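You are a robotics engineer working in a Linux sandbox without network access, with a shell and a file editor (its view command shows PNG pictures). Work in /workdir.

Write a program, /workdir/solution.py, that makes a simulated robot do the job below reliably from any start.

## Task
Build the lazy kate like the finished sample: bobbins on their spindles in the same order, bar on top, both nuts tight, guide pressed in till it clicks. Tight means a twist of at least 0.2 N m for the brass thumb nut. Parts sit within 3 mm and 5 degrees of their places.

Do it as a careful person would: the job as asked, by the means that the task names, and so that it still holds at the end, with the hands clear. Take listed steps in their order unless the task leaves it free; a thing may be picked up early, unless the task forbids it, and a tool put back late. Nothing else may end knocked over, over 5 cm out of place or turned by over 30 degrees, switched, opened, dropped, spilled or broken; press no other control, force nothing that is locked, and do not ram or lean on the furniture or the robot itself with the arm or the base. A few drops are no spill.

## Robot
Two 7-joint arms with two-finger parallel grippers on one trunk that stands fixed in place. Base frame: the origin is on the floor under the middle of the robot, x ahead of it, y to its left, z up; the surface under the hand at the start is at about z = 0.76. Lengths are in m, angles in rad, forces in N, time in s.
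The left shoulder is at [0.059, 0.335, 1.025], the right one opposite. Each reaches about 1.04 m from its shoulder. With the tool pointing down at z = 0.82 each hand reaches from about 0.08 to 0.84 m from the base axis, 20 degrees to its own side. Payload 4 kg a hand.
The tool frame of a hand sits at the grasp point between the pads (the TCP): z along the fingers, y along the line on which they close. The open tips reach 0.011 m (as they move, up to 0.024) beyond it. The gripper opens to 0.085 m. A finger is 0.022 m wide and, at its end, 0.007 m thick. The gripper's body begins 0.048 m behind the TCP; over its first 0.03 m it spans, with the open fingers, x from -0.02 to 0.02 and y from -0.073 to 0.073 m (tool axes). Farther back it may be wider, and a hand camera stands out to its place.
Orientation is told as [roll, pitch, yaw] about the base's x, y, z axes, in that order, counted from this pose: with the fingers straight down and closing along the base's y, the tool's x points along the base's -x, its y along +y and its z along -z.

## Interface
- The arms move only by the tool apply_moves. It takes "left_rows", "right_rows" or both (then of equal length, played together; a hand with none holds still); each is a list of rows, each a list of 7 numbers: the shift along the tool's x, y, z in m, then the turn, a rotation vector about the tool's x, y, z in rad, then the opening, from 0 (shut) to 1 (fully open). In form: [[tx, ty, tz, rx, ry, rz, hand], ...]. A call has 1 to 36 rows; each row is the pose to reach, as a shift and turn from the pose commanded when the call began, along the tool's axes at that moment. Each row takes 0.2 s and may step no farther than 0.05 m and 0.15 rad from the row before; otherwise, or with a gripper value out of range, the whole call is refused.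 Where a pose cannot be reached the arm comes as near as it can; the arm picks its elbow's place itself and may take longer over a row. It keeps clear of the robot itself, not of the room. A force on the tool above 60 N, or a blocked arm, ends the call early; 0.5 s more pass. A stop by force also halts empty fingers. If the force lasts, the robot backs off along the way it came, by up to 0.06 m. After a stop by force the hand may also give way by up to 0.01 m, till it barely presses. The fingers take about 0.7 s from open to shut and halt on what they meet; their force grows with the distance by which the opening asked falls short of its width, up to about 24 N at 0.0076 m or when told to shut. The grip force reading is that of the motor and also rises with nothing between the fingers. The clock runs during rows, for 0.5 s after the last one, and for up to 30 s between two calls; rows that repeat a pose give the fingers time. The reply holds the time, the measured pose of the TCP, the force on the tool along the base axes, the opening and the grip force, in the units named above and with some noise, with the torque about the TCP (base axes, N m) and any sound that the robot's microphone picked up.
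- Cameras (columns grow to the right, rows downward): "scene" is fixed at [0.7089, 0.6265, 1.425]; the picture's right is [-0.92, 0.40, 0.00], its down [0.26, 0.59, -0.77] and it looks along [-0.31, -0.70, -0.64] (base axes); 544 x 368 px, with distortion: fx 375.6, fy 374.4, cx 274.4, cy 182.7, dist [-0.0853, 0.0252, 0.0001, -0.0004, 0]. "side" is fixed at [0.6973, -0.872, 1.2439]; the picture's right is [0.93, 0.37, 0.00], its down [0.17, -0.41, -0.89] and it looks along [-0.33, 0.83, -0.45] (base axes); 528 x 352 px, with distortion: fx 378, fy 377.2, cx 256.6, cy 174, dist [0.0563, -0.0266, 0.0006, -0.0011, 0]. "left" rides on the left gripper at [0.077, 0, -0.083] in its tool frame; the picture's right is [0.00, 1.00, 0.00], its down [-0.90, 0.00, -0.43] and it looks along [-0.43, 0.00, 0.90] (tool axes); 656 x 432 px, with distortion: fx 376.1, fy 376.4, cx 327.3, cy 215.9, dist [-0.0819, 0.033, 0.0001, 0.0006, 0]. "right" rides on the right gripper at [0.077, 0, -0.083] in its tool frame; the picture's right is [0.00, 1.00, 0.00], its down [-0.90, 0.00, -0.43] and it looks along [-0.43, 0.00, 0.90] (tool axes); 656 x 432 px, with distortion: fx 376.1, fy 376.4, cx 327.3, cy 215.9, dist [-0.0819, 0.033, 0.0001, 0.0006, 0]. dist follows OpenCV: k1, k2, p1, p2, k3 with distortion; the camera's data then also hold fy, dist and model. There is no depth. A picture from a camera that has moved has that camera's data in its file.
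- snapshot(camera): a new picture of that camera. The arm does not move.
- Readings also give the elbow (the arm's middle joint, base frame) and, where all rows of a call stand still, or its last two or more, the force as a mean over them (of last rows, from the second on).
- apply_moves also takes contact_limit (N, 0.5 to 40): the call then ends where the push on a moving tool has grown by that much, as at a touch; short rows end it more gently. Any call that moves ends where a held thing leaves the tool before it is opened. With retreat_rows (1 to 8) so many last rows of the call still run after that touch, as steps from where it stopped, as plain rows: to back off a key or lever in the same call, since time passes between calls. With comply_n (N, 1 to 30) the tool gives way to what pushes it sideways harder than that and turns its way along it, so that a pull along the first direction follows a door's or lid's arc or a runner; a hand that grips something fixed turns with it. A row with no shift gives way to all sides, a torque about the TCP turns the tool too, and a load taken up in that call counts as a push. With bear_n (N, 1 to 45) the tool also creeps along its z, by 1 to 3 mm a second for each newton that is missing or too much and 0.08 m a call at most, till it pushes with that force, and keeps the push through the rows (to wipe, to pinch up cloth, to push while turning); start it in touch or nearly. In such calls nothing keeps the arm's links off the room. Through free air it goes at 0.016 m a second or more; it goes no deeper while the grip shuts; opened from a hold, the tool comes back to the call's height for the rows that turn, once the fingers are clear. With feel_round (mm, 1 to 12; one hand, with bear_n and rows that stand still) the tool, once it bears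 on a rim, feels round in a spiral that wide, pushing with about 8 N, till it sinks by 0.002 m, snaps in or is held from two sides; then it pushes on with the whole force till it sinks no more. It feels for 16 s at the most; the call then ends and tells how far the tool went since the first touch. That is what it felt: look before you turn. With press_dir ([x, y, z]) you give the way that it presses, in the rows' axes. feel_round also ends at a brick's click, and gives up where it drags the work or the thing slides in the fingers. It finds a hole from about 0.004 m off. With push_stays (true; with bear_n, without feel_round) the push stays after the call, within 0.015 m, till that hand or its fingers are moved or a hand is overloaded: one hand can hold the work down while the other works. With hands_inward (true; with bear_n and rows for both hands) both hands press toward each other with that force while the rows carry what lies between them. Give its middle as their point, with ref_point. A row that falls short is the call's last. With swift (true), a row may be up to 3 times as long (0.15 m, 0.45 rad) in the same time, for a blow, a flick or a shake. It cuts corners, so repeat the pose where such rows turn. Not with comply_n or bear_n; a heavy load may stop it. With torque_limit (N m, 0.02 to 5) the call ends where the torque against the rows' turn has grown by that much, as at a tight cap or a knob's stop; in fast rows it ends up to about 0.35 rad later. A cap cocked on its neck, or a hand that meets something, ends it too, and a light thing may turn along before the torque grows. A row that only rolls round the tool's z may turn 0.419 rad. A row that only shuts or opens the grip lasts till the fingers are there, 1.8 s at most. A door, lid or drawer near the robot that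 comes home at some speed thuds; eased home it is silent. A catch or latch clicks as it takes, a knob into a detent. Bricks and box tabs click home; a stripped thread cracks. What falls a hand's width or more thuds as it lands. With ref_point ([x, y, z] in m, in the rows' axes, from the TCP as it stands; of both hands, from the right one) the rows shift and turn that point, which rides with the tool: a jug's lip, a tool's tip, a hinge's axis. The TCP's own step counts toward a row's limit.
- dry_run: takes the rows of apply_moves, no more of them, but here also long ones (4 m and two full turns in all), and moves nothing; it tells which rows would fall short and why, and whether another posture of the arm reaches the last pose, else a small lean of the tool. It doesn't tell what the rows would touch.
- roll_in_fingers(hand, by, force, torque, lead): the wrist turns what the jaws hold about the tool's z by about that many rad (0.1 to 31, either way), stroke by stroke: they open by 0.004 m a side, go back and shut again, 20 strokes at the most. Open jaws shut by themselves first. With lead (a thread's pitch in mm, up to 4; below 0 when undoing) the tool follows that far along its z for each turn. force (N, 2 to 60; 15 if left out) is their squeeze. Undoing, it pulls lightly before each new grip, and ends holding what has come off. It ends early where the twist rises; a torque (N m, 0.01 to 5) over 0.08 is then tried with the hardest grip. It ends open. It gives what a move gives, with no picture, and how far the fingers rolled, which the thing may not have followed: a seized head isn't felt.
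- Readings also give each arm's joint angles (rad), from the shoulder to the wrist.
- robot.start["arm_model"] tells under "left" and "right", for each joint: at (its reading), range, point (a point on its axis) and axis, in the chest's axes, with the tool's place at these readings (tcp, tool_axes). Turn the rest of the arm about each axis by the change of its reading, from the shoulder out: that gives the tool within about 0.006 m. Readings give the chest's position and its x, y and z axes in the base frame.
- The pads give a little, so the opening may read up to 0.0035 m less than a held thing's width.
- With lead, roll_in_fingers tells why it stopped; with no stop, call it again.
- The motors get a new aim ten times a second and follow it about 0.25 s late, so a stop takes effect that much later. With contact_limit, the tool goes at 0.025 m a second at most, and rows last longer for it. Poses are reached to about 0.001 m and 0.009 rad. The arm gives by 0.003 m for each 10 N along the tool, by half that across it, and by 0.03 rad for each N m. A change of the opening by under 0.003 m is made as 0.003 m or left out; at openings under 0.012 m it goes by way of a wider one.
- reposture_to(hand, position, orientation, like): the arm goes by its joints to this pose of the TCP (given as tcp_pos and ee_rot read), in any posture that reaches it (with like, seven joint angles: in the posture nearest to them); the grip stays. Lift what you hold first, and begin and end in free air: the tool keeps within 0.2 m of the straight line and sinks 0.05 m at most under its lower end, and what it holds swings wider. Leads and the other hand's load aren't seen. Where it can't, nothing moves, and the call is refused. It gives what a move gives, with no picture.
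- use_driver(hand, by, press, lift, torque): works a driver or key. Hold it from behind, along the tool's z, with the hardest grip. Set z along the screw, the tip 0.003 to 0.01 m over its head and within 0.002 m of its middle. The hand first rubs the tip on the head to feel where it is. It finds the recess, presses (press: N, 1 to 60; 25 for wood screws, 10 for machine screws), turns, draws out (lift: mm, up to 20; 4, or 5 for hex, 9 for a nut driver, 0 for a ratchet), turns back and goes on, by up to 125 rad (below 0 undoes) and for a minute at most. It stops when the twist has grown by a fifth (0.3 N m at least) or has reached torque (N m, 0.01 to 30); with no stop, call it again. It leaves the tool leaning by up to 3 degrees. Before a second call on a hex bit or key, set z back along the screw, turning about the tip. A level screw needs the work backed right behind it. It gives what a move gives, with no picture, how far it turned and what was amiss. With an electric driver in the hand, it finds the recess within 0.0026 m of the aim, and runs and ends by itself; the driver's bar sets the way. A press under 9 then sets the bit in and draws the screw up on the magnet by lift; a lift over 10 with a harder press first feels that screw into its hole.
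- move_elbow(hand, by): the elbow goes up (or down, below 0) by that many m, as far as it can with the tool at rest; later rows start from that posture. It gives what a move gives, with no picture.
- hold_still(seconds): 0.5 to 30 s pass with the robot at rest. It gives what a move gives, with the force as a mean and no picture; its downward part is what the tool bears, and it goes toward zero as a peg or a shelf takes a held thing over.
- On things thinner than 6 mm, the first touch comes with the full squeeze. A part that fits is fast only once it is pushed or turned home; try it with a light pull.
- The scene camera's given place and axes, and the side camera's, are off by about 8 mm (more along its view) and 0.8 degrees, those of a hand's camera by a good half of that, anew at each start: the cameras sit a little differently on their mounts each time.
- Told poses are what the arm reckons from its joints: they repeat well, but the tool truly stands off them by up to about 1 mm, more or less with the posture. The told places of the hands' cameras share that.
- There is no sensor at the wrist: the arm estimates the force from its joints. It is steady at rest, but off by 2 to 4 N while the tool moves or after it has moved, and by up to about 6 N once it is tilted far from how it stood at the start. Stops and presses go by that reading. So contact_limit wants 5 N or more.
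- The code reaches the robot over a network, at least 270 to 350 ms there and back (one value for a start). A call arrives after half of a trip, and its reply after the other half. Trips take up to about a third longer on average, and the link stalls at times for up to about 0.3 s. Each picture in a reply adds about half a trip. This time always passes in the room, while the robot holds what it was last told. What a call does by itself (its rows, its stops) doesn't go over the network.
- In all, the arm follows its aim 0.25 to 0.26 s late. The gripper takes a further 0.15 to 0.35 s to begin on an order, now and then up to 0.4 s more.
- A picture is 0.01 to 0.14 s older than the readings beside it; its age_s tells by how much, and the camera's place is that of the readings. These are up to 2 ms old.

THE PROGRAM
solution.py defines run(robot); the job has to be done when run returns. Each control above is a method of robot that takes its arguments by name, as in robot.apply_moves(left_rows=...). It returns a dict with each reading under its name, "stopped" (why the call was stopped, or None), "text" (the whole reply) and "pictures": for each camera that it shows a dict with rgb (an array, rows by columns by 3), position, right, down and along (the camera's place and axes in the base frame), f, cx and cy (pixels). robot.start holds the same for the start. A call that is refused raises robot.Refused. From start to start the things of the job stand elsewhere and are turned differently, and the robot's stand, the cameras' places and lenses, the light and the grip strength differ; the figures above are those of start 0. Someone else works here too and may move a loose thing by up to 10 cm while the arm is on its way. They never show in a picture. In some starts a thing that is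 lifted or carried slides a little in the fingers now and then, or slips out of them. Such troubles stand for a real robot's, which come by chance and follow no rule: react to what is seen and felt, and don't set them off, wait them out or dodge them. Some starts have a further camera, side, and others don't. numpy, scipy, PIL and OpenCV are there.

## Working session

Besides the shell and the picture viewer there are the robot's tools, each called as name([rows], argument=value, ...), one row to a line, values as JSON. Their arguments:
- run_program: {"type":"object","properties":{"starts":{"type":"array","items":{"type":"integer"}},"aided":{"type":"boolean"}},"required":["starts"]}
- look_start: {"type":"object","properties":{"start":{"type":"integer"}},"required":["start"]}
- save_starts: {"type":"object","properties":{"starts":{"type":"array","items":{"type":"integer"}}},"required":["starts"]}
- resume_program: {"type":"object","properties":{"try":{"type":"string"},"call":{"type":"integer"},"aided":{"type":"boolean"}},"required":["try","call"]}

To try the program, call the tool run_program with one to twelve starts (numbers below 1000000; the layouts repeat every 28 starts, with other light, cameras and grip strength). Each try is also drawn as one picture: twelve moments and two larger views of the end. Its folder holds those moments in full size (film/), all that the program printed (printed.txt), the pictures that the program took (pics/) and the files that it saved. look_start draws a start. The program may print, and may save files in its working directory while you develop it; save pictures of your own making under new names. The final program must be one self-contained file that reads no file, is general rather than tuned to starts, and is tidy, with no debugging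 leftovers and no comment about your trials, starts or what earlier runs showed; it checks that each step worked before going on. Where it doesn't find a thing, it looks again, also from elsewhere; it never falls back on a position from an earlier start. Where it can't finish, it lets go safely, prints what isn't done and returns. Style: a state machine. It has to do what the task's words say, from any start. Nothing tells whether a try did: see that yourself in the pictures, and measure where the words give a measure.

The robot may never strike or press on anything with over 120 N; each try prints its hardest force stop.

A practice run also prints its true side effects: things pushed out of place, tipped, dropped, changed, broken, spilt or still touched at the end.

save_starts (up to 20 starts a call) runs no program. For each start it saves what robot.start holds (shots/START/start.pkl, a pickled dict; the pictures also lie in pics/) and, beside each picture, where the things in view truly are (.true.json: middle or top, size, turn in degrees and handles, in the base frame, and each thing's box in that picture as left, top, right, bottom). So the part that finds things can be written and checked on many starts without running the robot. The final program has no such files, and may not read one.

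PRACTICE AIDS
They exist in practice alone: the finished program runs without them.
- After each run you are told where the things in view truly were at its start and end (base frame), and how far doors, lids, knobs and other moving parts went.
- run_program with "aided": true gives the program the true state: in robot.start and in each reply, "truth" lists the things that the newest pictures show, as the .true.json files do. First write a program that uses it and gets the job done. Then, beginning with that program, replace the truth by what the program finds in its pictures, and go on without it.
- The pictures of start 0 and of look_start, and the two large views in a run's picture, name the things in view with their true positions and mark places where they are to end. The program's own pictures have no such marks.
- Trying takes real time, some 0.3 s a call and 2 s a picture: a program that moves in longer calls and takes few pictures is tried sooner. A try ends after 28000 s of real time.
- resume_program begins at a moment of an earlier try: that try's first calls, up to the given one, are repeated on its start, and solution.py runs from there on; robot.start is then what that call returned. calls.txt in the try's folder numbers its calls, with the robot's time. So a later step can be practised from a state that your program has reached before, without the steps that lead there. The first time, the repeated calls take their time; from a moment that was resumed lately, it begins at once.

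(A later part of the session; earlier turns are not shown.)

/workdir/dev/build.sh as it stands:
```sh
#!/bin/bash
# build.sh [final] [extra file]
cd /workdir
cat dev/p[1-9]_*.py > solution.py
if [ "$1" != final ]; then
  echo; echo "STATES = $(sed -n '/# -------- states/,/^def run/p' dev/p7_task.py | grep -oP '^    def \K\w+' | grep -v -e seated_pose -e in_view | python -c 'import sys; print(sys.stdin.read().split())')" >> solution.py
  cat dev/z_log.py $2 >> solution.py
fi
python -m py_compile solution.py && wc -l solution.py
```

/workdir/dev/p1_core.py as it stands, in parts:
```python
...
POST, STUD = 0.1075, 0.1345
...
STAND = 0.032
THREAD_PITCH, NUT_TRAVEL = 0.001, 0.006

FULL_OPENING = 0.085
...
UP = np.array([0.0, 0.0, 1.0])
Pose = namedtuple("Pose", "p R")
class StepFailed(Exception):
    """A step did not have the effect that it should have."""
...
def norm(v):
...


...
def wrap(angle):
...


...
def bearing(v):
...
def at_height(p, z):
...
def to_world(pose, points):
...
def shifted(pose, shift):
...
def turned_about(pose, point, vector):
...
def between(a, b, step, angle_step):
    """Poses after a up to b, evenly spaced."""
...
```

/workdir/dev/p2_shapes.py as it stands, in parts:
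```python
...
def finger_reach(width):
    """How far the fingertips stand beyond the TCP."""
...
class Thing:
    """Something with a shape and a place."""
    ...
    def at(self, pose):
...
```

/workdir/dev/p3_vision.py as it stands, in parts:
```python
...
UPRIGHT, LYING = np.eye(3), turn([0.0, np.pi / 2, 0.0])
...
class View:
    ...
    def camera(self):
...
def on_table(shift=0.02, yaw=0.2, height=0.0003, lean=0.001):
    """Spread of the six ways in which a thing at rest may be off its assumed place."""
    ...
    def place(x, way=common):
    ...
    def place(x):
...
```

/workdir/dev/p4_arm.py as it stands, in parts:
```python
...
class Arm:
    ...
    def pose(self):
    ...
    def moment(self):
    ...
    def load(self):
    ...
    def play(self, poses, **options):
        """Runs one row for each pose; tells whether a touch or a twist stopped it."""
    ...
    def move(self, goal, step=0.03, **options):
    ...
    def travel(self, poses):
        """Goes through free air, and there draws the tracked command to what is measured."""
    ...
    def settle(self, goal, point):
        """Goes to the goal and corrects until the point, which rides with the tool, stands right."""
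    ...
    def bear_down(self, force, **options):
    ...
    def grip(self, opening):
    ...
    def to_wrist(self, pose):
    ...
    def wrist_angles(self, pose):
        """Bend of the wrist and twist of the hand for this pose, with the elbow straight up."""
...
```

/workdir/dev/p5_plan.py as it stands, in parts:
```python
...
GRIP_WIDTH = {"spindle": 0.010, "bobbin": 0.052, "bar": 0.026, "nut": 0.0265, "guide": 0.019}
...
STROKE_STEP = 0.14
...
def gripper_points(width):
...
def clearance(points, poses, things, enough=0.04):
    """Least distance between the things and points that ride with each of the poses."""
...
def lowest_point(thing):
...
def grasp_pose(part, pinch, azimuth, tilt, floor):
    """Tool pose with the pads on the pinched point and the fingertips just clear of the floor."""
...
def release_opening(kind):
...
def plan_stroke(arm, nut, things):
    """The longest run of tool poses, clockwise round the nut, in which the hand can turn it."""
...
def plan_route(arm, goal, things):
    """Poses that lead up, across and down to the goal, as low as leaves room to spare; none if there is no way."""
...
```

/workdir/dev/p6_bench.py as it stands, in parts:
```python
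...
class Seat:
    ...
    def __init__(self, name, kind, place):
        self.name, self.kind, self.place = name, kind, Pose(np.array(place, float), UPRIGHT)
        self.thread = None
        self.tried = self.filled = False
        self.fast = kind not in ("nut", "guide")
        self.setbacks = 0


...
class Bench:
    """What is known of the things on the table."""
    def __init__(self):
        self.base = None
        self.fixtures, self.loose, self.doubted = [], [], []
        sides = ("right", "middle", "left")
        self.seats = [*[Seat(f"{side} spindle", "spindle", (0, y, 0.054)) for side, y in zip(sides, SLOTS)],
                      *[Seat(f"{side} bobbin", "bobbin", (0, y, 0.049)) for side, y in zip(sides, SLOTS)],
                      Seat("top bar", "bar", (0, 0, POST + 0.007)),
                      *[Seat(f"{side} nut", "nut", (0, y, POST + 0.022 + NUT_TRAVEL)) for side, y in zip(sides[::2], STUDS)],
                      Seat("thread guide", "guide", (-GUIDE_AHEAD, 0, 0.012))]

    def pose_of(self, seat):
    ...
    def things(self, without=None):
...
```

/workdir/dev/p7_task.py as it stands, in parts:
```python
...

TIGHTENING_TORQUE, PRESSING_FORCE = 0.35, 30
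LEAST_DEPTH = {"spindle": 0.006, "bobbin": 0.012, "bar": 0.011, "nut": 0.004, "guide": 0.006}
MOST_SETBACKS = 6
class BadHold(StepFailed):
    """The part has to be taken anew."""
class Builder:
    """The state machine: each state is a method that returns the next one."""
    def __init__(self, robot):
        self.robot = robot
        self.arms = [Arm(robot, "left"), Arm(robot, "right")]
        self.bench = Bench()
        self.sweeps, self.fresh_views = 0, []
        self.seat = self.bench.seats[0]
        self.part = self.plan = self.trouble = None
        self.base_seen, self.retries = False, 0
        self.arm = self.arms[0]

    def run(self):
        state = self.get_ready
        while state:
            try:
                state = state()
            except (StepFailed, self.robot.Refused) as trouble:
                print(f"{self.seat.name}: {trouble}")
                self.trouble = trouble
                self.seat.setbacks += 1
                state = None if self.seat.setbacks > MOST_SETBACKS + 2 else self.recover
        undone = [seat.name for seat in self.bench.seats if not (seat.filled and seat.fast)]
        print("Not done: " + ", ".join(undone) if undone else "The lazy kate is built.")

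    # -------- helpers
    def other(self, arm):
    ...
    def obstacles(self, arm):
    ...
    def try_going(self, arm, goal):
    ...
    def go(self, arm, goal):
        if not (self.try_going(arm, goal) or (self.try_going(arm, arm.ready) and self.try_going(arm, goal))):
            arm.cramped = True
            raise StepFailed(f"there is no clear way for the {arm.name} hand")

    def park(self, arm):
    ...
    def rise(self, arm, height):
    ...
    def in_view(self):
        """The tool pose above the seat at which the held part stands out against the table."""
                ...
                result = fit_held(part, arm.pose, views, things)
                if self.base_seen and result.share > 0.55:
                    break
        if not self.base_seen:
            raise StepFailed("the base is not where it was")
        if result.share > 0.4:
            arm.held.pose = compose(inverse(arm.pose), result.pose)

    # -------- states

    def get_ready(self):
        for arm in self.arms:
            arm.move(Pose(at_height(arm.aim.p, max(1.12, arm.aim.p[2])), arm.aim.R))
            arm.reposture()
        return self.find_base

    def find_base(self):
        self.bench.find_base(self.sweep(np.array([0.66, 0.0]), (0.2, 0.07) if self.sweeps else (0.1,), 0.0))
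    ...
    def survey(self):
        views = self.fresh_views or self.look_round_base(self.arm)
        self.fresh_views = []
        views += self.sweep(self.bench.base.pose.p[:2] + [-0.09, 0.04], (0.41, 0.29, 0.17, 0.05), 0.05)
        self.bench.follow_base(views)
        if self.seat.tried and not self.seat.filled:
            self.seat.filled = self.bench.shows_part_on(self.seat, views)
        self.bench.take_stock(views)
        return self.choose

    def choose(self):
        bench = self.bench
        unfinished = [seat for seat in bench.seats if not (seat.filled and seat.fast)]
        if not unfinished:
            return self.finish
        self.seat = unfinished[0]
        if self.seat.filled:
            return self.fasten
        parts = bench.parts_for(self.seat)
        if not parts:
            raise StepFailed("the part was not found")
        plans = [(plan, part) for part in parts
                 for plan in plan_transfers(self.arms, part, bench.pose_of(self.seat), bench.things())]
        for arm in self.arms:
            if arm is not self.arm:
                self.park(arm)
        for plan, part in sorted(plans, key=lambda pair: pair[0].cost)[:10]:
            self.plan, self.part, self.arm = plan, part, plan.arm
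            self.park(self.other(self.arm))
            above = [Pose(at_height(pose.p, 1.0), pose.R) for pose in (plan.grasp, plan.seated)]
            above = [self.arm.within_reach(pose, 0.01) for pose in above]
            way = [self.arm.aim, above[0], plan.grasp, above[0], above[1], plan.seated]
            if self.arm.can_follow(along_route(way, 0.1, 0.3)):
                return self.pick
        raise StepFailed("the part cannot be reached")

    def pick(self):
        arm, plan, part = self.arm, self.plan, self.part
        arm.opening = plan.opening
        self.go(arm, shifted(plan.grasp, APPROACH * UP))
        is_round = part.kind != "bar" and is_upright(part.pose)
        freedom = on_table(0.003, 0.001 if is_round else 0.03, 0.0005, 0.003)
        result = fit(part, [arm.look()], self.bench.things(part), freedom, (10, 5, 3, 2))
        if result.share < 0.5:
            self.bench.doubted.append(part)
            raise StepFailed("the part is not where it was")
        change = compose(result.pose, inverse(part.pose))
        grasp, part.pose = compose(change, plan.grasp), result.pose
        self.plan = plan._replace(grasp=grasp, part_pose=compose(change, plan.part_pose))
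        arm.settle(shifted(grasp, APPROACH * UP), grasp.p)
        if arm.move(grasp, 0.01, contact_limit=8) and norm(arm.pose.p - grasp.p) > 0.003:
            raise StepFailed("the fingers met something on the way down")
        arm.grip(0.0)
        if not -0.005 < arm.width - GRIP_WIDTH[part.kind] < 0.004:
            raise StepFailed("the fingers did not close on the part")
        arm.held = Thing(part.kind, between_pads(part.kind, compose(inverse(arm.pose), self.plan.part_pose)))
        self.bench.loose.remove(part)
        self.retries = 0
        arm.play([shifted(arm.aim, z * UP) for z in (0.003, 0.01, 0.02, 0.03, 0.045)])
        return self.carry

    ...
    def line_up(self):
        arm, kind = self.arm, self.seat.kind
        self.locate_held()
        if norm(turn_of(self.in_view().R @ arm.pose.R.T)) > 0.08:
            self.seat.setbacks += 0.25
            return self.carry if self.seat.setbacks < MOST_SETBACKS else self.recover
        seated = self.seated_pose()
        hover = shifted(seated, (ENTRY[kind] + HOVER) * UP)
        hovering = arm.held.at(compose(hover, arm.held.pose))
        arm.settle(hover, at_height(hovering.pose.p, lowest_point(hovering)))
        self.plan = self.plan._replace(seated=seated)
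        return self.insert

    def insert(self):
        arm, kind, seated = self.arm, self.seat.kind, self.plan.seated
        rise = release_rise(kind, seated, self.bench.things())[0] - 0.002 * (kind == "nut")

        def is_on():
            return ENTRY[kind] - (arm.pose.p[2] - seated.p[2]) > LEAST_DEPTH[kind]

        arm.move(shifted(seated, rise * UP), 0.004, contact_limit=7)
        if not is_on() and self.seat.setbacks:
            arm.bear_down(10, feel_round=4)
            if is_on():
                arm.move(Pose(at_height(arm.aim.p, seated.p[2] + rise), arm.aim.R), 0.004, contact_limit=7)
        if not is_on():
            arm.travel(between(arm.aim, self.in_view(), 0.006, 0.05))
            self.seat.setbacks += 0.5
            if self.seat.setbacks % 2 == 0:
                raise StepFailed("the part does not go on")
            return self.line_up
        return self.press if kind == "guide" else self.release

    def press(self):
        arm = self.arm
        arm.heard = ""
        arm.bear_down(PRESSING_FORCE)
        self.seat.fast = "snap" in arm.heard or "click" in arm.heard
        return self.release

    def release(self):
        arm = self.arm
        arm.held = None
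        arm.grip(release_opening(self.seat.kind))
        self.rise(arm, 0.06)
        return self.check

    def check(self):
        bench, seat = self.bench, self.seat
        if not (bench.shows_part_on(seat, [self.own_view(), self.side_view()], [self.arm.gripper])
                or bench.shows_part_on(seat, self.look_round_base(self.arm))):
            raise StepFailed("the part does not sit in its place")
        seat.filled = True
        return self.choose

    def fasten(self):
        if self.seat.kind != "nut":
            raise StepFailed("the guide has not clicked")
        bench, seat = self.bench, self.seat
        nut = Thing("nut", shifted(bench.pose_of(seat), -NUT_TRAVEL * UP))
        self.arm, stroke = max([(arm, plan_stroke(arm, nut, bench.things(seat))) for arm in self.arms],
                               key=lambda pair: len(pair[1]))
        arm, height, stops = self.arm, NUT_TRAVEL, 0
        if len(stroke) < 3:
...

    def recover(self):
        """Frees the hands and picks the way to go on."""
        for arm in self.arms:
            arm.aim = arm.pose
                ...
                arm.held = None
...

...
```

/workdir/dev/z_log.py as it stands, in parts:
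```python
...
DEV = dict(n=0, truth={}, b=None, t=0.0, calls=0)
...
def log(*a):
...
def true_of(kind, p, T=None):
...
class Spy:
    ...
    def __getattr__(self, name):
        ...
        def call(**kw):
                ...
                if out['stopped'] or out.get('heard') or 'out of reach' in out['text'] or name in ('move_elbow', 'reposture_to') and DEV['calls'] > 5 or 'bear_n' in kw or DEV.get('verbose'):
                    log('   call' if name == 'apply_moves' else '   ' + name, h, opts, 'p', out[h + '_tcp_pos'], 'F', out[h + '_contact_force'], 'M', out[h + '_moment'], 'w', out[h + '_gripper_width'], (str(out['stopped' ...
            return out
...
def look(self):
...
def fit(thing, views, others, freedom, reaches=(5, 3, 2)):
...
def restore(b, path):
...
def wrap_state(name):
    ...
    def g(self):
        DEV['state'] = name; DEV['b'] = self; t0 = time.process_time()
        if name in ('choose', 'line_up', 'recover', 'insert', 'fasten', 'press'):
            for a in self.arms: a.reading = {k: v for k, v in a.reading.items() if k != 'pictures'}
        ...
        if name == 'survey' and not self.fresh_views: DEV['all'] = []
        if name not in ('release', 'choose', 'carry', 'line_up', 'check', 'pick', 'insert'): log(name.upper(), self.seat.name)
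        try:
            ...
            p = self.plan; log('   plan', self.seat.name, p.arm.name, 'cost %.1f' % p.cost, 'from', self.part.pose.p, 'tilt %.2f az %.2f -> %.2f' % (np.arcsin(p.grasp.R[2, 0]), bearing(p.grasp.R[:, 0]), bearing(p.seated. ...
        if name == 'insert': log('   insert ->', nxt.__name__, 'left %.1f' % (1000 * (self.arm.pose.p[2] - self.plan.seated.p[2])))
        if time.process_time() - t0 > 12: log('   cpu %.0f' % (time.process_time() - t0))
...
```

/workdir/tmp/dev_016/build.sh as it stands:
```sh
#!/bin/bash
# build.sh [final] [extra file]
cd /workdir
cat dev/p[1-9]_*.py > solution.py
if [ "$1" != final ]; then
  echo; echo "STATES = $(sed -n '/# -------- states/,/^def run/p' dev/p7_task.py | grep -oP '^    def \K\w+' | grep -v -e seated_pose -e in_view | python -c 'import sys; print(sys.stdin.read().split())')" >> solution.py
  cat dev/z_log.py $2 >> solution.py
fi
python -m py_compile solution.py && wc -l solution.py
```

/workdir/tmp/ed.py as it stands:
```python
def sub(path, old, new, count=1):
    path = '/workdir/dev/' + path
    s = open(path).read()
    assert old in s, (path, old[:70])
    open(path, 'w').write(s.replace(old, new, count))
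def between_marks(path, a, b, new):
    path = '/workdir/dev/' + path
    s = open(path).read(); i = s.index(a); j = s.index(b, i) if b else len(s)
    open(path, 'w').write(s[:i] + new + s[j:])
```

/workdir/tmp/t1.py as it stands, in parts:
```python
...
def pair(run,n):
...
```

resume_program(try="020_start0", call=331, aided=true)

```text
start 0: the program ran to its end; ended at 969 s after 51 calls; force stops 0; side effects: none; picture: runs/022_start0/film.png
truly, at the start (base frame, m): wooden spindle middle [0.628, 0.303, 0.84], turned -73.0 degrees; red bobbin middle [0.496, 0.077, 0.809], turned 10.0 degrees; wooden spindle middle [0.642, 0.255, 0.84], turned -73.0 degrees; yellow bobbin middle [0.484, 0.208, 0.809], turned -56.0 degrees; wooden spindle middle [0.657, 0.207, 0.84], turned -73.0 degrees; blue bobbin middle [0.468, 0.305, 0.809], turned -171.0 degrees; top bar middle [0.484, -0.348, 0.767], turned -90.0 degrees; brass thumb nut middle [0.513, -0.178, 0.768], turned -10.0 degrees; brass thumb nut middle [0.462, -0.038, 0.768], turned -155.0 degrees; white thread guide middle [0.564, 0.222, 0.788], turned -47.0 degrees; lazy kate base middle [0.613, -0.06, 0.842], turned -90.0 degrees; finished sample kate middle [0.633, -0.365, 0.854], turned -90.0 degrees; spindle stand middle [0.65, 0.231, 0.776], turned -73.0 degrees
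truly, at the end (base frame, m): wooden spindle middle [0.635, -0.128, 0.843], turned -75.0 degrees; red bobbin middle [0.634, 0.009, 0.838], turned 13.0 degrees; wooden spindle middle [0.635, -0.06, 0.843], turned -75.0 degrees; yellow bobbin middle [0.635, -0.061, 0.838], turned -62.0 degrees; wooden spindle middle [0.635, 0.008, 0.843], turned -49.0 degrees; blue bobbin middle [0.634, -0.128, 0.838], turned -167.0 degrees; top bar middle [0.635, -0.06, 0.904], turned -90.0 degrees; brass thumb nut middle [0.513, -0.178, 0.768], turned -10.0 degrees; brass thumb nut middle [0.635, -0.175, 0.919], turned -125.0 degrees; white thread guide middle [0.564, 0.222, 0.788], turned -47.0 degrees; lazy kate base middle [0.614, -0.06, 0.842], turned -90.0 degrees; finished sample kate middle [0.633, -0.365, 0.854], turned -90.0 degrees; ball winder core middle [0.84, -0.03, 0.807], turned -90.0 degrees; ball winder core middle [0.9, -0.11, 0.807], turned -90.0 degrees; ball winder crank middle [0.76, -0.47, 0.823], turned to 0.0 degrees (shut 0.0, open 360.0); ball winder chuck middle [0.91, -0.398, 0.811], turned to 0.0 degrees (shut 0.0, open 360.0)
truly, parts that move: ball winder crank turns from 0 (shut) to 360 (open) degrees: 0 at the start, 0 to 0 on the way, 0 at the end; ball winder chuck turns from 0 (shut) to 360 (open) degrees: 0 at the start, 0 to 0 on the way, 0 at the end
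Not done: right nut, left nut, thread guide
..........
```

```bash
cd /workdir; cut -c1-330 runs/022_start0/log.txt
```

```text
[341 666s] start {'centre': [0.635, -0.175, 0.925], 'yaw': -146.0, 'tilt': 0, 'foot_top_z': [0.917, 0.933]}
[342 738s] roll 31 0.03 [ 0.6351 -0.1748  0.944 ] {'stopped': None, 't': 738.5, 'fingers rolled': 12.392, 'strokes': 9} 0.0405
[343 738s]   after {'centre': [0.635, -0.175, 0.923], 'yaw': -137.0, 'tilt': 0, 'foot_top_z': [0.915, 0.931]}
[344 788s]    roll_in_fingers right {'hand': 'right', 'by': 12, 'torque': 0.03, 'lead': 1.0, 'force': 15} p [0.6351, -0.1753, 0.9435] F [-2.8, 2.4, 0.3] M [-0.49, -0.36, -0.02] w 0.0405 the twist at the wto the torque asked for  
[344 788s] roll 12 0.03 [ 0.6351 -0.1753  0.9435] {'stopped': 'the twist at the wrist rose to the torque asked for', 't': 787.7, 'fingers rolled': 4.869, 'strokes': 6} 0.0405
[345 788s]   after {'centre': [0.635, -0.175, 0.922], 'yaw': -56.0, 'tilt': 0, 'foot_top_z': [0.914, 0.93]}
[346 807s] roll 3 0.1 [ 0.6351 -0.1748  0.9431] {'stopped': None, 't': 806.6, 'fingers rolled': 3.002, 'strokes': 3} 0.0405
[347 807s]   after {'centre': [0.635, -0.175, 0.922], 'yaw': 132.0, 'tilt': 0, 'foot_top_z': [0.914, 0.93]}
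[348 832s] roll 3 0.15 [ 0.6347 -0.1751  0.9428] {'stopped': None, 't': 832.0, 'fingers rolled': 3.002, 'strokes': 3} 0.0405
[349 832s]   after {'centre': [0.635, -0.175, 0.921], 'yaw': -39.0, 'tilt': 0, 'foot_top_z': [0.913, 0.929]}
[350 858s] roll 3 0.2 [ 0.6349 -0.1749  0.9418] {'stopped': None, 't': 857.7, 'fingers rolled': 3.002, 'strokes': 3} 0.0396
[351 858s]   after {'centre': [0.635, -0.175, 0.921], 'yaw': 148.0, 'tilt': 0, 'foot_top_z': [0.913, 0.929]}
[360 879s] tilted twist 0.11 {'centre': [0.635, -0.175, 0.921], 'yaw': 108.0, 'tilt': 0, 'foot_top_z': [0.913, 0.929]}
[365 887s] tilted twist -0.01 {'centre': [0.635, -0.175, 0.921], 'yaw': 68.0, 'tilt': 0, 'foot_top_z': [0.913, 0.929]}
[370 895s] tilted twist -0.02 {'centre': [0.635, -0.175, 0.92], 'yaw': 28.0, 'tilt': 0, 'foot_top_z': [0.912, 0.928]}
[376 915s] roll 3 0.25 [ 0.6338 -0.1756  0.9395] {'stopped': None, 't': 914.7, 'fingers rolled': 3.002, 'strokes': 2} 0.0405
[377 915s]   after {'centre': [0.635, -0.175, 0.92], 'yaw': -142.0, 'tilt': 0, 'foot_top_z': [0.912, 0.928]}
[378 940s] roll 3 0.3 [ 0.6346 -0.1752  0.9391] {'stopped': None, 't': 939.8, 'fingers rolled': 3.002, 'strokes': 3} 0.0405
[379 940s]   after {'centre': [0.635, -0.175, 0.919], 'yaw': 46.0, 'tilt': 0, 'foot_top_z': [0.911, 0.927]}
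[380 966s] roll 3 0.5 [ 0.6351 -0.175   0.9389] {'stopped': None, 't': 966.2, 'fingers rolled': 3.002, 'strokes': 3} 0.0405
[381 966s]   after {'centre': [0.635, -0.175, 0.919], 'yaw': -125.0, 'tilt': 0, 'foot_top_z': [0.911, 0.927]}
[382 969s] END ['right nut', 'left nut', 'thread guide']
```

```bash
cd /workdir; head -2 runs/022_start0/calls.txt; tail -5 runs/022_start0/calls.txt; cat > tmp/x4.py <<'EOF'
def prepare(b):
    restore(b, '/workdir/runs/020_start0/state0331_fasten.pkl')
    def exp():
        self = b; DEV['state'] = 'exp'
        for a in self.arms: a.reading = self.robot.hold_still(seconds=0.5); a.aim = a.pose; a.opening = a.width
        bench, seat = self.bench, self.seat
        nut = Thing("nut", shifted(bench.pose_of(seat), -NUT_TRAVEL * UP))
        arm = self.arm
        stroke = plan_stroke(arm, nut, bench.things(seat))
        top = grasp_pose(nut, nut.pose.p + 0.002 * UP, 0.3, 0.0, lowest_point(nut))
        def angle(what):
            T = self.robot.snapshot(camera=arm.name)['truth']
            t = true_of('nut', nut.pose.p, T)
            log(what, t['yaw'], t['centre'])
        def roll(by, torque):
            arm.reading = self.robot.roll_in_fingers(hand=arm.name, by=by, torque=torque, lead=1.0, force=15)
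            arm.aim = arm.pose; arm.opening = arm.width
            log('roll', by, torque, arm.pose.p, {k: v for k, v in arm.reading.items() if not k.startswith(('left', 'right', 'chest', 'text', 'pictures', 'truth'))}, arm.width)
            angle('  after')
        angle('start')
        roll(1.5, 0.1); roll(1.5, 0.15); roll(1.5, 0.2)
        self.rise(arm, 0.03)
        stroke = stroke[8:14]
        arm.opening = release_opening("nut")
        arm.settle(shifted(stroke[0], 0.02 * UP), nut.pose.p)
        arm.move(stroke[0], 0.01)
        for i in range(4):
            arm.grip(0.0); st = arm.play(stroke[1:], **({'torque_limit': 0.2} if i < 2 else {})); a = arm.moment[2]
            arm.grip(release_opening("nut")); angle('tilted twist %.2f' % (a - arm.moment[2]))
            arm.travel(between(arm.aim, stroke[0], 0.01, 0.14))
        self.rise(arm, 0.03)
        arm.settle(shifted(top, 0.02 * UP), nut.pose.p)
        arm.move(top, 0.01)
        roll(1.5, 0.25); roll(1.5, 0.3); roll(1.5, 0.5)
        self.rise(arm, 0.06)
        return None
    b.get_ready = exp
EOF
dev/build.sh dev tmp/x4.py
```

```text
1 0.9 s apply_moves
2 8.3 s reposture_to
378 939.8 s roll_in_fingers
379 940.1 s snapshot
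380 966.2 s roll_in_fingers
381 966.6 s snapshot
382 968.8 s apply_moves

1654 solution.py
```

```bash
cd /workdir; for r in 020_start0 020_start30 013_start113 013_start122 013_start139 019_start0 019_start27; do ls -l --time-style=full-iso -rt runs/$r/*.pkl runs/$r/film.png | awk '{print $7,$9}' | sed -n '1p;$p'; done; nproc; uptime
```

```text
00:00:00.000000000 runs/020_start0/film.png
06:35:47.164547407 runs/020_start0/state0606_choose.pkl
00:00:00.000000000 runs/020_start30/film.png
06:56:26.624747355 runs/020_start30/state1049_choose.pkl
00:00:00.000000000 runs/013_start113/film.png
03:50:52.547330491 runs/013_start113/snap015_right_calib.pkl
00:00:00.000000000 runs/013_start122/film.png
03:49:52.287060444 runs/013_start122/snap015_right_calib.pkl
00:00:00.000000000 runs/013_start139/film.png
03:49:51.868432857 runs/013_start139/snap015_right_calib.pkl
00:00:00.000000000 runs/019_start0/film.png
06:04:24.328631963 runs/019_start0/state0204_recover.pkl
00:00:00.000000000 runs/019_start27/film.png
06:04:00.392633038 runs/019_start27/state0205_recover.pkl
2
 07:24:46 up  4:41,  0 users,  load average: 0.00, 0.00, 0.00
```

resume_program(try="022_start0", call=381, aided=true)

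```text
start 0: the program ran to its end; ended at 1110 s after 43 calls; force stops 0; side effects: none; picture: runs/023_start0/film.png
truly, at the start (base frame, m): wooden spindle middle [0.628, 0.303, 0.84], turned -73.0 degrees; red bobbin middle [0.496, 0.077, 0.809], turned 10.0 degrees; wooden spindle middle [0.642, 0.255, 0.84], turned -73.0 degrees; yellow bobbin middle [0.484, 0.208, 0.809], turned -56.0 degrees; wooden spindle middle [0.657, 0.207, 0.84], turned -73.0 degrees; blue bobbin middle [0.468, 0.305, 0.809], turned -171.0 degrees; top bar middle [0.484, -0.348, 0.767], turned -90.0 degrees; brass thumb nut middle [0.513, -0.178, 0.768], turned -10.0 degrees; brass thumb nut middle [0.462, -0.038, 0.768], turned -155.0 degrees; white thread guide middle [0.564, 0.222, 0.788], turned -47.0 degrees; lazy kate base middle [0.613, -0.06, 0.842], turned -90.0 degrees; finished sample kate middle [0.633, -0.365, 0.854], turned -90.0 degrees; spindle stand middle [0.65, 0.231, 0.776], turned -73.0 degrees
truly, at the end (base frame, m): wooden spindle middle [0.635, -0.128, 0.843], turned -75.0 degrees; red bobbin middle [0.634, 0.009, 0.838], turned 13.0 degrees; wooden spindle middle [0.635, -0.06, 0.843], turned -75.0 degrees; yellow bobbin middle [0.635, -0.061, 0.838], turned -62.0 degrees; wooden spindle middle [0.635, 0.008, 0.843], turned -49.0 degrees; blue bobbin middle [0.634, -0.128, 0.838], turned -167.0 degrees; top bar middle [0.635, -0.061, 0.904], turned -90.0 degrees; brass thumb nut middle [0.513, -0.178, 0.768], turned -10.0 degrees; brass thumb nut middle [0.635, -0.175, 0.919], turned -168.0 degrees; white thread guide middle [0.564, 0.222, 0.788], turned -47.0 degrees; lazy kate base middle [0.614, -0.06, 0.842], turned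 -90.0 degrees; finished sample kate middle [0.633, -0.365, 0.854], turned -90.0 degrees; ball winder core middle [0.84, -0.03, 0.807], turned -90.0 degrees; ball winder core middle [0.9, -0.11, 0.807], turned -90.0 degrees; ball winder crank middle [0.76, -0.47, 0.823], turned to 0.0 degrees (shut 0.0, open 360.0); ball winder chuck middle [0.91, -0.398, 0.811], turned to 0.0 degrees (shut 0.0, open 360.0)
truly, parts that move: ball winder crank turns from 0 (shut) to 360 (open) degrees: 0 at the start, 0 to 0 on the way, 0 at the end; ball winder chuck turns from 0 (shut) to 360 (open) degrees: 0 at the start, 0 to 0 on the way, 0 at the end
Not done: right nut, left nut, thread guide
..........
```

```bash
cd /workdir; cut -c1-250 runs/023_start0/log.txt
```

```text
[334 970s] start -125.0 [0.635, -0.175, 0.919]
[335 990s]    roll_in_fingers right {'hand': 'right', 'by': 1.5, 'torque': 0.1, 'lead': 1.0, 'force': 15} p [0.635, -0.1751, 0.9393] F [-1.9, 1.3, 1.3] M [-0.18, -0.22, 0.02] w 0.0405 the twist at the wto the torque asked for  
[335 990s] roll 1.5 0.1 [ 0.635  -0.1751  0.9393] {'stopped': 'the twist at the wrist rose to the torque asked for', 't': 989.9, 'fingers rolled': 0.209, 'strokes': 2} 0.0405
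[336 990s]   after -152.0 [0.635, -0.175, 0.919]
[337 1003s]    roll_in_fingers right {'hand': 'right', 'by': 1.5, 'torque': 0.15, 'lead': 1.0, 'force': 15} p [0.6351, -0.1749, 0.9394] F [-0.7, 1.3, 0.8] M [-0.07, 0.02, -0.03] w 0.0405 the twist at the wto the torque asked for  
[337 1003s] roll 1.5 0.15 [ 0.6351 -0.1749  0.9394] {'stopped': 'the twist at the wrist rose to the torque asked for', 't': 1003.1, 'fingers rolled': 0.035, 'strokes': 2} 0.0405
[338 1003s]   after -157.0 [0.635, -0.175, 0.919]
[339 1016s]    roll_in_fingers right {'hand': 'right', 'by': 1.5, 'torque': 0.2, 'lead': 1.0, 'force': 15} p [0.6349, -0.1752, 0.9394] F [-1.0, 0.5, 0.2] M [-0.03, -0.31, -0.02] w 0.0396 the twist at the wto the torque asked for  
[339 1016s] roll 1.5 0.2 [ 0.6349 -0.1752  0.9394] {'stopped': 'the twist at the wrist rose to the torque asked for', 't': 1015.7, 'fingers rolled': 0.035, 'strokes': 2} 0.0396
[340 1016s]   after -162.0 [0.635, -0.175, 0.919]
[346 1035s]    call right {'torque_limit': 0.2} p [0.6333, -0.1758, 0.9396] F [-4.1, 2.9, -1.2] M [-0.28, -0.27, -0.24] w 0.0261 stopped in row 2 (): the torque grew by the amount  
[348 1037s] tilted twist -0.12 -165.0 [0.635, -0.175, 0.919]
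[351 1041s]    call right {'torque_limit': 0.2} p [0.6344, -0.1753, 0.9396] F [-0.6, 3.0, -1.2] M [-0.02, -0.1, -0.02] w 0.0261 stopped in row 2 (): the torque grew by the amount  
[353 1043s] tilted twist -0.12 -166.0 [0.635, -0.175, 0.919]
[358 1050s] tilted twist 0.17 -167.0 [0.635, -0.175, 0.919]
[363 1059s] tilted twist 0.14 -167.0 [0.635, -0.175, 0.919]
[368 1081s]    roll_in_fingers right {'hand': 'right', 'by': 1.5, 'torque': 0.25, 'lead': 1.0, 'force': 15} p [0.6362, -0.1753, 0.9401] F [-1.7, 2.1, 0.1] M [-0.35, -0.16, -0.05] w 0.0405 the twist at the wto the torque asked for  
[368 1081s] roll 1.5 0.25 [ 0.6362 -0.1753  0.9401] {'stopped': 'the twist at the wrist rose to the torque asked for', 't': 1080.7, 'fingers rolled': 0.314, 'strokes': 2} 0.0405
[369 1081s]   after -167.0 [0.635, -0.175, 0.919]
[370 1090s] roll 1.5 0.3 [ 0.6348 -0.177   0.9402] {'stopped': None, 't': 1090.5, 'fingers rolled': 1.501, 'strokes': 2} 0.0396
[371 1090s]   after -168.0 [0.635, -0.175, 0.919]
[372 1107s] roll 1.5 0.5 [ 0.6352 -0.1753  0.9401] {'stopped': None, 't': 1107.1, 'fingers rolled': 1.501, 'strokes': 2} 0.0399
[373 1107s]   after -168.0 [0.635, -0.175, 0.919]
[374 1110s] END ['right nut', 'left nut', 'thread guide']
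```

```bash
cd /workdir; cat >> dev/lib.py <<'EOF'
def load_state(path):
    class L(pickle.Unpickler):
        def persistent_load(self,k): return None if k in('robot','none') else globals()[k]
    b=Builder.__new__(Builder); b.__dict__.update(L(open(path,'rb')).load()); return b
EOF
cat > tmp/t9.py <<'EOF'
exec(open('/workdir/dev/lib.py').read())
for n in ('0106','0175','0249'):
    b=load_state(f'/workdir/runs/020_start30/state{n}_choose.pkl')
    o=b.other(b.arm); pts=gripper_points(FULL_OPENING)
    print(n,b.arm.name,b.arm.pose.p,o.pose.p,'az %.2f tilt %.2f'%(bearing(o.pose.R[:,2]),np.arccos(-o.pose.R[2,2])),'wrist',o.to_wrist(o.aim), norm(o.to_wrist(o.aim)), o.wrist_angles(o.aim), o.wrist_angles(o.ready))
    r=plan_route(o,o.ready,b.obstacles(o)); print(len(r))
    for t in b.obstacles(o):
        c=[clearance(pts,[shifted(o.aim,z*UP)],[t]) for z in (0,.04,.08,.12,.16)]
        if min(c)<0.04: print('  ',t.kind,np.round(c,3))
EOF
python tmp/t9.py; sed -n 100,110p runs/020_start30/calls.txt
```

```text
0106 left [ 0.7808 -0.0263  0.9418] [ 0.6113 -0.0275  0.9432] az -0.01 tilt 1.20 wrist [0.2628 0.3083 0.03  ] 0.40622537774937284 (np.float64(0.9571780307401152), np.float64(0.662769515119156)) (np.float64(0.9675658352266683), np.float64(-0.30337660924866655))
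0
   gripper [0.04  0.04  0.04  0.038 0.02 ]
   wrist [ 0.04   0.04   0.021  0.004 -0.014]
0175 left [0.7831 0.0421 0.9512] [0.6127 0.041  0.9429] az -0.01 tilt 1.20 wrist [0.264  0.3766 0.0304] 0.46088913836702144 (np.float64(0.943378500694331), np.float64(0.678555897604944)) (np.float64(0.9675658352266683), np.float64(-0.30337660924866655))
0
   gripper [0.04  0.04  0.04  0.04  0.027]
   wrist [ 0.04   0.04   0.028  0.01  -0.007]
0249 left [0.7824 0.1054 0.9432] [0.6172 0.153  0.9414] az -0.26 tilt 1.20 wrist [0.2787 0.5626 0.0288] 0.6285404398304273 (np.float64(1.2080172781497733), np.float64(0.7292509296234588)) (np.float64(0.9675658352266683), np.float64(-0.30337660924866655))
0
   gripper [0.04  0.04  0.04  0.04  0.024]
   wrist [ 0.04   0.04   0.025  0.008 -0.01 ]
100 178.2 s apply_moves
101 197.0 s apply_moves
102 198.0 s apply_moves
103 200.2 s apply_moves
104 202.2 s apply_moves
105 202.5 s snapshot
106 203.0 s snapshot
107 207.5 s apply_moves
108 209.9 s apply_moves
109 217.9 s reposture_to
110 218.2 s dry_run
```

```bash
cd /workdir; cat > tmp/e1.py <<'EOF'
exec(open('/workdir/tmp/ed.py').read())
T='/workdir/dev/p7_task.py'; B='/workdir/dev/p6_bench.py'; Z='/workdir/dev/z_log.py'; P='/workdir/dev/p5_plan.py'
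sub(T,'TIGHTENING_TORQUE, PRESSING_FORCE = 0.35, 30\n','TIGHT, MOST_TWIST, PRESSING_FORCE = 0.2, 0.5, 30\nTHREAD_ANGLE = 2 * np.pi * NUT_TRAVEL / THREAD_PITCH\n')
sub(T,'''        self.base_seen, self.retries = False, 0
''','''        self.nut = self.stroke = None
        self.base_seen = False
        self.retries = self.misses = self.resisted = 0
''')
sub(T,'''        if not (self.try_going(arm, goal) or (self.try_going(arm, arm.ready) and self.try_going(arm, goal))):
            arm.cramped = True
            raise StepFailed(f"there is no clear way for the {arm.name} hand")
''','''        """Goes to the goal, if need be once the other hand, or this one, has withdrawn."""
        if self.try_going(arm, goal):
            return
        for hand in (self.other(arm), arm):
            if (hand is arm or not hand.held) and self.try_going(hand, hand.ready) and self.try_going(arm, goal):
                return
        arm.cramped = True
        raise StepFailed(f"there is no clear way for the {arm.name} hand")
''')
sub(T,'''    # -------- states
''','''    def round_nut(self, angle, ahead=0.0):
        """The tool pose on the nut at that angle of the stroke, once the nut has been turned further by ahead."""
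        height = NUT_TRAVEL * max(0.0, 1 - (self.seat.turned + ahead) / THREAD_ANGLE)
        return shifted(turned_about(self.stroke[0], self.nut.pose.p, -angle * UP), height * UP)

    def twist(self, begin, end, step, limit):
        """Turns the nut through a part of the stroke and lets go; tells whether it resisted with that torque."""
        def angle():
            return wrap(bearing(self.stroke[0].R[:, 1]) - bearing(arm.pose.R[:, 1]) - 1.5) + 1.5

        def steps(first, last, size):
            return np.linspace(first, last, int(abs(last - first) / size + 0.99) + 1)[1:]

        arm, seat = self.arm, self.seat
        arm.travel([self.round_nut(a) for a in steps(angle(), begin, STROKE_STEP)] or [self.round_nut(begin)])
        self.close_on("nut")
        resisted = arm.play([self.round_nut(a, a - begin) for a in steps(begin, end, step)], torque_limit=limit)
        seat.turned += angle() - begin
        seat.place = Pose(at_height(seat.place.p, NUT_HOME + self.round_nut(0.0).p[2] - self.stroke[0].p[2]), UPRIGHT)
        arm.grip(release_opening("nut"))
        return resisted

    def close_on(self, kind):
        self.arm.grip(0.0)
        if not -0.005 < self.arm.width - GRIP_WIDTH[kind] < 0.004:
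            raise StepFailed(f"the fingers did not close on the {kind}")

    # -------- states
''')
sub(T,'''        arm.grip(0.0)
        if not -0.005 < arm.width - GRIP_WIDTH[part.kind] < 0.004:
            raise StepFailed("the fingers did not close on the part")
''','''        self.close_on(part.kind)
''')
sub(T,'''        if self.seat.tried and not self.seat.filled:
''','''        if self.seat.tried:
''')
sub(T,'''            return self.fasten
''','''            return self.reach_nut if self.seat.kind == "nut" else self.press_on_top
''')
sub(T,'        self.retries = 0\n        arm.play','        self.retries = self.misses = 0\n        arm.play')
sub(T,'''            self.seat.setbacks += 0.25
            return self.carry if self.seat.setbacks < MOST_SETBACKS else self.recover
''','''            self.misses += 1
            if self.misses > 4:
                raise BadHold("the part does not keep its place in the fingers")
            return self.carry
''')
between_marks(T,'        arm.move(shifted(seated, rise * UP), 0.004, contact_limit=7)\n','    def release(self):','''        arm.heard = ""
        arm.move(shifted(seated, rise * UP), 0.004, contact_limit=7)
        if not is_on():
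            arm.bear_down(10, feel_round=4)
            if is_on():
                arm.move(Pose(at_height(arm.aim.p, seated.p[2] + rise), arm.aim.R), 0.004, contact_limit=7)
        if not is_on():
            arm.travel(between(arm.aim, self.in_view(), 0.006, 0.05))
            self.misses += 1
            if self.misses > 1:
                raise StepFailed("the part does not go on")
            return self.line_up
        return self.press if kind == "guide" else self.release

    def press(self):
        self.arm.bear_down(PRESSING_FORCE)
        self.seat.fast = "snap" in self.arm.heard or "click" in self.arm.heard
        return self.release

''')
between_marks(T,'    def fasten(self):','    def recover(self):','''    def press_on_top(self):
        """Presses a guide that stands in its hole but has not clicked with the shut fingertips."""
        arm, R = self.arm, self.plan.seated.R
        top = to_world(self.bench.pose_of(self.seat), [0.0, 0.0, 0.028])
        touching = Pose(top - R @ [-0.011, 0.0, finger_reach(0.0)], R)
        self.seat.setbacks += 1
        if self.seat.setbacks > MOST_SETBACKS:
            return self.finish
        self.park(self.other(arm))
        arm.opening = 0.0
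        self.go(arm, shifted(touching, 0.04 * UP))
        arm.move(touching, 0.004, contact_limit=7)
        return self.press

    def reach_nut(self):
        """Brings the hand that has most room for turning round the nut, centred by its own camera."""
        bench, seat = self.bench, self.seat
        nut = Thing("nut", bench.pose_of(seat))
        home = nut.at(shifted(nut.pose, (NUT_HOME - seat.place.p[2]) * UP))
        arm, stroke = max([(arm, plan_stroke(arm, home, bench.things(seat))) for arm in self.arms],
                          key=lambda pair: len(pair[1]))
        if len(stroke) < 3:
            raise StepFailed("there is no room to turn the nut")
        self.arm, self.resisted = arm, 0
        self.park(self.other(arm))
        arm.opening = release_opening("nut")
        self.go(arm, shifted(stroke[len(stroke) // 2], 0.05 * UP))
        seen = fit(nut, [arm.look()], bench.things(seat), on_table(0.002, 0.001), (8, 4, 2, 2))
        if seen.share < 0.5:
            raise StepFailed("the nut is not on its stud")
        shift = at_height(seen.pose.p - nut.pose.p, 0.0)
        self.nut, self.stroke = home.at(shifted(home.pose, shift)), [shifted(pose, shift) for pose in stroke]
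        middle = self.round_nut(STROKE_STEP * (len(stroke) // 2))
        arm.settle(shifted(middle, 0.02 * UP), self.nut.pose.p)
        arm.move(middle, 0.01)
        return self.turn_nut

    def turn_nut(self):
        """One stroke; once the nut is down, the fingers slip on it with all the twist that they can give."""
        span = STROKE_STEP * (len(self.stroke) - 1)
        begin = 0.0 if self.seat.turned < THREAD_ANGLE else max(0.0, span / 2 - 0.6)
        stopped = self.twist(begin, span - begin, STROKE_STEP, MOST_TWIST)
        return self.try_nut if stopped or self.seat.turned > THREAD_ANGLE else self.turn_nut

    def try_nut(self):
        """The nut counts as tight once it has twice withstood a short, slow turn with the twist that is asked for."""
        seat, middle = self.seat, STROKE_STEP * (len(self.stroke) - 1) / 2
        self.resisted += self.twist(middle - 0.14, middle + 0.14, 0.04, TIGHT)
        if self.resisted < 2 and seat.turned < THREAD_ANGLE + 4 * np.pi:
            return self.turn_nut
        if self.resisted < 2:
            self.doubts.append(f"the twist of the {seat.name} could not be felt")
        self.rise(self.arm, 0.05)
        seen = fit(self.nut, [self.arm.look()], self.bench.things(seat), on_table(0.0003, 0.001, 0.004), (12, 6, 3, 2))
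        height = seen.pose.p[2] - self.nut.pose.p[2]
        if seen.share < 0.5 or height > 0.003:
            seat.turned = THREAD_ANGLE * np.clip(1 - height / NUT_TRAVEL, 0.0, 1.0)
            raise StepFailed("the nut has not come down on the bar")
        seat.fast = True
        return self.choose

''')
sub(T,'''        self.sweeps, self.fresh_views = 0, []
''','''        self.sweeps, self.fresh_views, self.doubts = 0, [], []
''')
sub(T,'''        print("Not done: " + ", ".join(undone) if undone else "The lazy kate is built.")
''','''        print("; ".join(["Not done: " + ", ".join(undone) if undone else "The lazy kate is built", *self.doubts]))
''')
sub(B,'''        self.setbacks = 0
''','''        self.setbacks, self.turned = 0, 0.0
''')
sub(B,'(0, y, POST + 0.022 + NUT_TRAVEL)','(0, y, NUT_HOME + NUT_TRAVEL)')
sub('/workdir/dev/p1_core.py','THREAD_PITCH, NUT_TRAVEL = 0.001, 0.006','THREAD_PITCH, NUT_TRAVEL, NUT_HOME = 0.001, 0.006, POST + 0.022')
sub(Z,"""(' TEXT ' + out['text'][:400] if 'feel_round' in kw else '')""","''")
sub(Z,"'insert', 'fasten', 'press')","'insert', 'reach_nut', 'press')")
sub(Z,"'pick', 'insert'): log","'pick', 'insert', 'turn_nut', 'try_nut'): log")
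sub(Z,"        if name == 'insert': log(","        if name == 'try_nut': log('   try_nut turned %.1f resisted %d ->' % (self.seat.turned, self.resisted), nxt.__name__, 'span', len(self.stroke), 'yaw', (true_of('nut', self.nut.pose.p) or {}).get('yaw'))\n        if name == 'insert': log(")
EOF
python tmp/e1.py; grep -n "def press(self)" -A6 dev/p7_task.py; grep -n "def release" -A8 dev/p7_task.py
```

```text
267:    def press(self):
268-        arm = self.arm
269-        arm.heard = ""
270-        arm.bear_down(PRESSING_FORCE)
271-        self.seat.fast = "snap" in arm.heard or "click" in arm.heard
272-        return self.release
273-
274:    def release(self):
275-        arm = self.arm
276-        arm.held = None
277-        arm.grip(release_opening(self.seat.kind))
278-        self.rise(arm, 0.06)
279-        return self.check
280-
281-    def check(self):
282-        bench, seat = self.bench, self.seatTraceback (most recent call last):
  File "/workdir/tmp/e1.py", line 3, in <module>
    sub(T,'TIGHTENING_TORQUE, PRESSING_FORCE = 0.35, 30\n','TIGHT, MOST_TWIST, PRESSING_FORCE = 0.2, 0.5, 30\nTHREAD_ANGLE = 2 * np.pi * NUT_TRAVEL / THREAD_PITCH\n')
    ~~~^^^^^^^^^^^^^^^^^^^^^^^^^^^^^^^^^^^^^^^^^^^^^^^^^^^^^^^^^^^^^^^^^^^^^^^^^^^^^^^^^^^^^^^^^^^^^^^^^^^^^^^^^^^^^^^^^^^^^^^^^^^^^^^^^^^^^^^^^^^^^^^^^^^^^^^^^^^^^^^
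  File "<string>", line 3, in sub
FileNotFoundError: [Errno 2] No such file or directory: '/workdir/dev//workdir/dev/p7_task.py'
```

```bash
cd /workdir; cat tmp/ed.py; sed -i "s#'/workdir/dev/\(p[0-9]_[a-z]*.py\|z_log.py\)'#'\1'#g" tmp/e1.py
python - <<'EOF'
s=open('/workdir/tmp/e1.py').read()
s=s.replace('''        seat.place = Pose(at_height(seat.place.p, NUT_HOME + self.round_nut(0.0).p[2] - self.stroke[0].p[2]), UPRIGHT)
''','')
s=s.replace('''        height = NUT_TRAVEL * max(0.0, 1 - (self.seat.turned + ahead) / THREAD_ANGLE)
        return shifted(turned_about(self.stroke[0], self.nut.pose.p, -angle * UP), height * UP)
''','''        return shifted(turned_about(self.stroke[0], self.nut.pose.p, -angle * UP), self.seat.travel_left(ahead) * UP)
''')
s=s.replace("(NUT_HOME - seat.place.p[2]) * UP","-seat.travel_left() * UP")
s=s.replace("\\nTHREAD_ANGLE = 2 * np.pi * NUT_TRAVEL / THREAD_PITCH\\n","\\n")
s=s.replace("""sub(B,'(0, y, POST + 0.022 + NUT_TRAVEL)','(0, y, NUT_HOME + NUT_TRAVEL)')""","""sub(B,'(0, y, POST + 0.022 + NUT_TRAVEL)','(0, y, POST + 0.022)')
sub(B,'self.name, self.kind, self.place = name, kind, Pose(np.array(place, float), UPRIGHT)','self.name, self.kind, self.home = name, kind, np.array(place, float)')
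sub(B,'''        self.setbacks, self.turned = 0, 0.0
''','''        self.setbacks, self.turned = 0, 0.0

    def travel_left(self, ahead=0.0):
        \"\"\"How far a nut stands above the bar, once it has been turned further by that angle.\"\"\"
        return NUT_TRAVEL * max(0.0, 1 - (self.turned + ahead) / THREAD_ANGLE) if self.kind == "nut" else 0.0

    @property
    def place(self):
        return Pose(self.home + self.travel_left() * UP, UPRIGHT)
''')
sub(T,'''            raise StepFailed("the part was not found")
''','''            raise StepFailed("the part was not found")
        self.seat.turned = 0.0
''')""")
s=s.replace("'THREAD_PITCH, NUT_TRAVEL, NUT_HOME = 0.001, 0.006, POST + 0.022'","'NUT_TRAVEL, THREAD_ANGLE = 0.006, 6 * 2 * np.pi'")
open('/workdir/tmp/e1.py','w').write(s)
EOF
python tmp/e1.py; grep -n THREAD_PITCH dev/p*.py; sed -n '/def insert/,/def release/p' dev/p7_task.py
```

```text
def sub(path, old, new, count=1):
    path = '/workdir/dev/' + path
    s = open(path).read()
    assert old in s, (path, old[:70])
    open(path, 'w').write(s.replace(old, new, count))
def between_marks(path, a, b, new):
    path = '/workdir/dev/' + path
    s = open(path).read(); i = s.index(a); j = s.index(b, i) if b else len(s)
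    open(path, 'w').write(s[:i] + new + s[j:])
    def insert(self):
        arm, kind, seated = self.arm, self.seat.kind, self.plan.seated
        rise = release_rise(kind, seated, self.bench.things())[0] - 0.002 * (kind == "nut")

        def is_on():
            return ENTRY[kind] - (arm.pose.p[2] - seated.p[2]) > LEAST_DEPTH[kind]

        arm.heard = ""
        arm.move(shifted(seated, rise * UP), 0.004, contact_limit=7)
        if not is_on():
            arm.bear_down(10, feel_round=4)
            if is_on():
                arm.move(Pose(at_height(arm.aim.p, seated.p[2] + rise), arm.aim.R), 0.004, contact_limit=7)
        if not is_on():
            arm.travel(between(arm.aim, self.in_view(), 0.006, 0.05))
            self.misses += 1
            if self.misses > 1:
                raise StepFailed("the part does not go on")
            return self.line_up
        return self.press if kind == "guide" else self.release

    def press(self):
        self.arm.bear_down(PRESSING_FORCE)
        self.seat.fast = "snap" in self.arm.heard or "click" in self.arm.heard
        return self.release

    def release(self):
```

```bash
cd /workdir; python - <<'EOF'
exec(open('/workdir/tmp/ed.py').read())
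sub('p7_task.py','''        stopped = self.twist(begin, span - begin, STROKE_STEP, MOST_TWIST)
        return self.try_nut if stopped or self.seat.turned > THREAD_ANGLE else self.turn_nut
''','''        self.twist(begin, span - begin, STROKE_STEP, MOST_TWIST)
        return self.try_nut if self.seat.turned > THREAD_ANGLE else self.turn_nut
''')
EOF
cat > tmp/x5.py <<'EOF'
def prepare(b):
    restore(b, '/workdir/runs/020_start0/state0331_choose.pkl')
    for s, n in zip(b.bench.seats, Bench().seats):
        s.home, s.turned = n.home, 0.0; s.__dict__.pop('place')
    _t = b.turn_nut
    def turn_nut():
        nxt = _t()
        if nxt.__name__ == 'turn_nut':
            m = STROKE_STEP * (len(b.stroke) - 1) / 2
            log('free test', b.seat.turned, b.twist(m - 0.14, m + 0.14, 0.04, TIGHT))
        return nxt
    b.turn_nut = turn_nut
    _c = b.choose
    def choose():
        if b.seat.fast:
            b.arm.move(b.round_nut(1.4), 0.01)
            for i in range(6):
                m = STROKE_STEP * (len(b.stroke) - 1) / 2
                log('tight test', b.twist(m - 0.14, m + 0.14, 0.04, TIGHT))
            b.rise(b.arm, 0.05)
            return None
        return _c()
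    b.choose = choose
EOF
dev/build.sh dev tmp/x5.py
```

```text
1705 solution.py
```

resume_program(try="020_start0", call=331, aided=true)

```text
start 0: the program ran to its end; ended at 651 s after 0 calls; force stops 0; side effects: none; picture: runs/024_start0/film.png
truly, at the start (base frame, m): wooden spindle middle [0.628, 0.303, 0.84], turned -73.0 degrees; red bobbin middle [0.496, 0.077, 0.809], turned 10.0 degrees; wooden spindle middle [0.642, 0.255, 0.84], turned -73.0 degrees; yellow bobbin middle [0.484, 0.208, 0.809], turned -56.0 degrees; wooden spindle middle [0.657, 0.207, 0.84], turned -73.0 degrees; blue bobbin middle [0.468, 0.305, 0.809], turned -171.0 degrees; top bar middle [0.484, -0.348, 0.767], turned -90.0 degrees; brass thumb nut middle [0.513, -0.178, 0.768], turned -10.0 degrees; brass thumb nut middle [0.462, -0.038, 0.768], turned -155.0 degrees; white thread guide middle [0.564, 0.222, 0.788], turned -47.0 degrees; lazy kate base middle [0.613, -0.06, 0.842], turned -90.0 degrees; finished sample kate middle [0.633, -0.365, 0.854], turned -90.0 degrees; spindle stand middle [0.65, 0.231, 0.776], turned -73.0 degrees
truly, at the end (base frame, m): wooden spindle middle [0.635, -0.128, 0.843], turned -75.0 degrees; red bobbin middle [0.634, 0.009, 0.838], turned 13.0 degrees; wooden spindle middle [0.635, -0.06, 0.843], turned -75.0 degrees; yellow bobbin middle [0.635, -0.06, 0.838], turned -62.0 degrees; wooden spindle middle [0.635, 0.008, 0.843], turned -49.0 degrees; blue bobbin middle [0.634, -0.128, 0.838], turned -167.0 degrees; top bar middle [0.635, -0.06, 0.904], turned -90.0 degrees; brass thumb nut middle [0.513, -0.178, 0.768], turned -10.0 degrees; brass thumb nut middle [0.635, -0.175, 0.925], turned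 -146.0 degrees; white thread guide middle [0.564, 0.222, 0.788], turned -47.0 degrees; lazy kate base middle [0.613, -0.06, 0.842], turned -90.0 degrees; finished sample kate middle [0.633, -0.365, 0.854], turned -90.0 degrees; ball winder core middle [0.84, -0.03, 0.807], turned -90.0 degrees; ball winder core middle [0.9, -0.11, 0.807], turned -90.0 degrees; ball winder crank middle [0.76, -0.47, 0.823], turned to 0.0 degrees (shut 0.0, open 360.0); spindle stand middle [0.649, 0.231, 0.776], turned -73.0 degrees
truly, parts that move: ball winder crank turns from 0 (shut) to 360 (open) degrees: 0 at the start, 0 to 0 on the way, 0 at the end
..........
```

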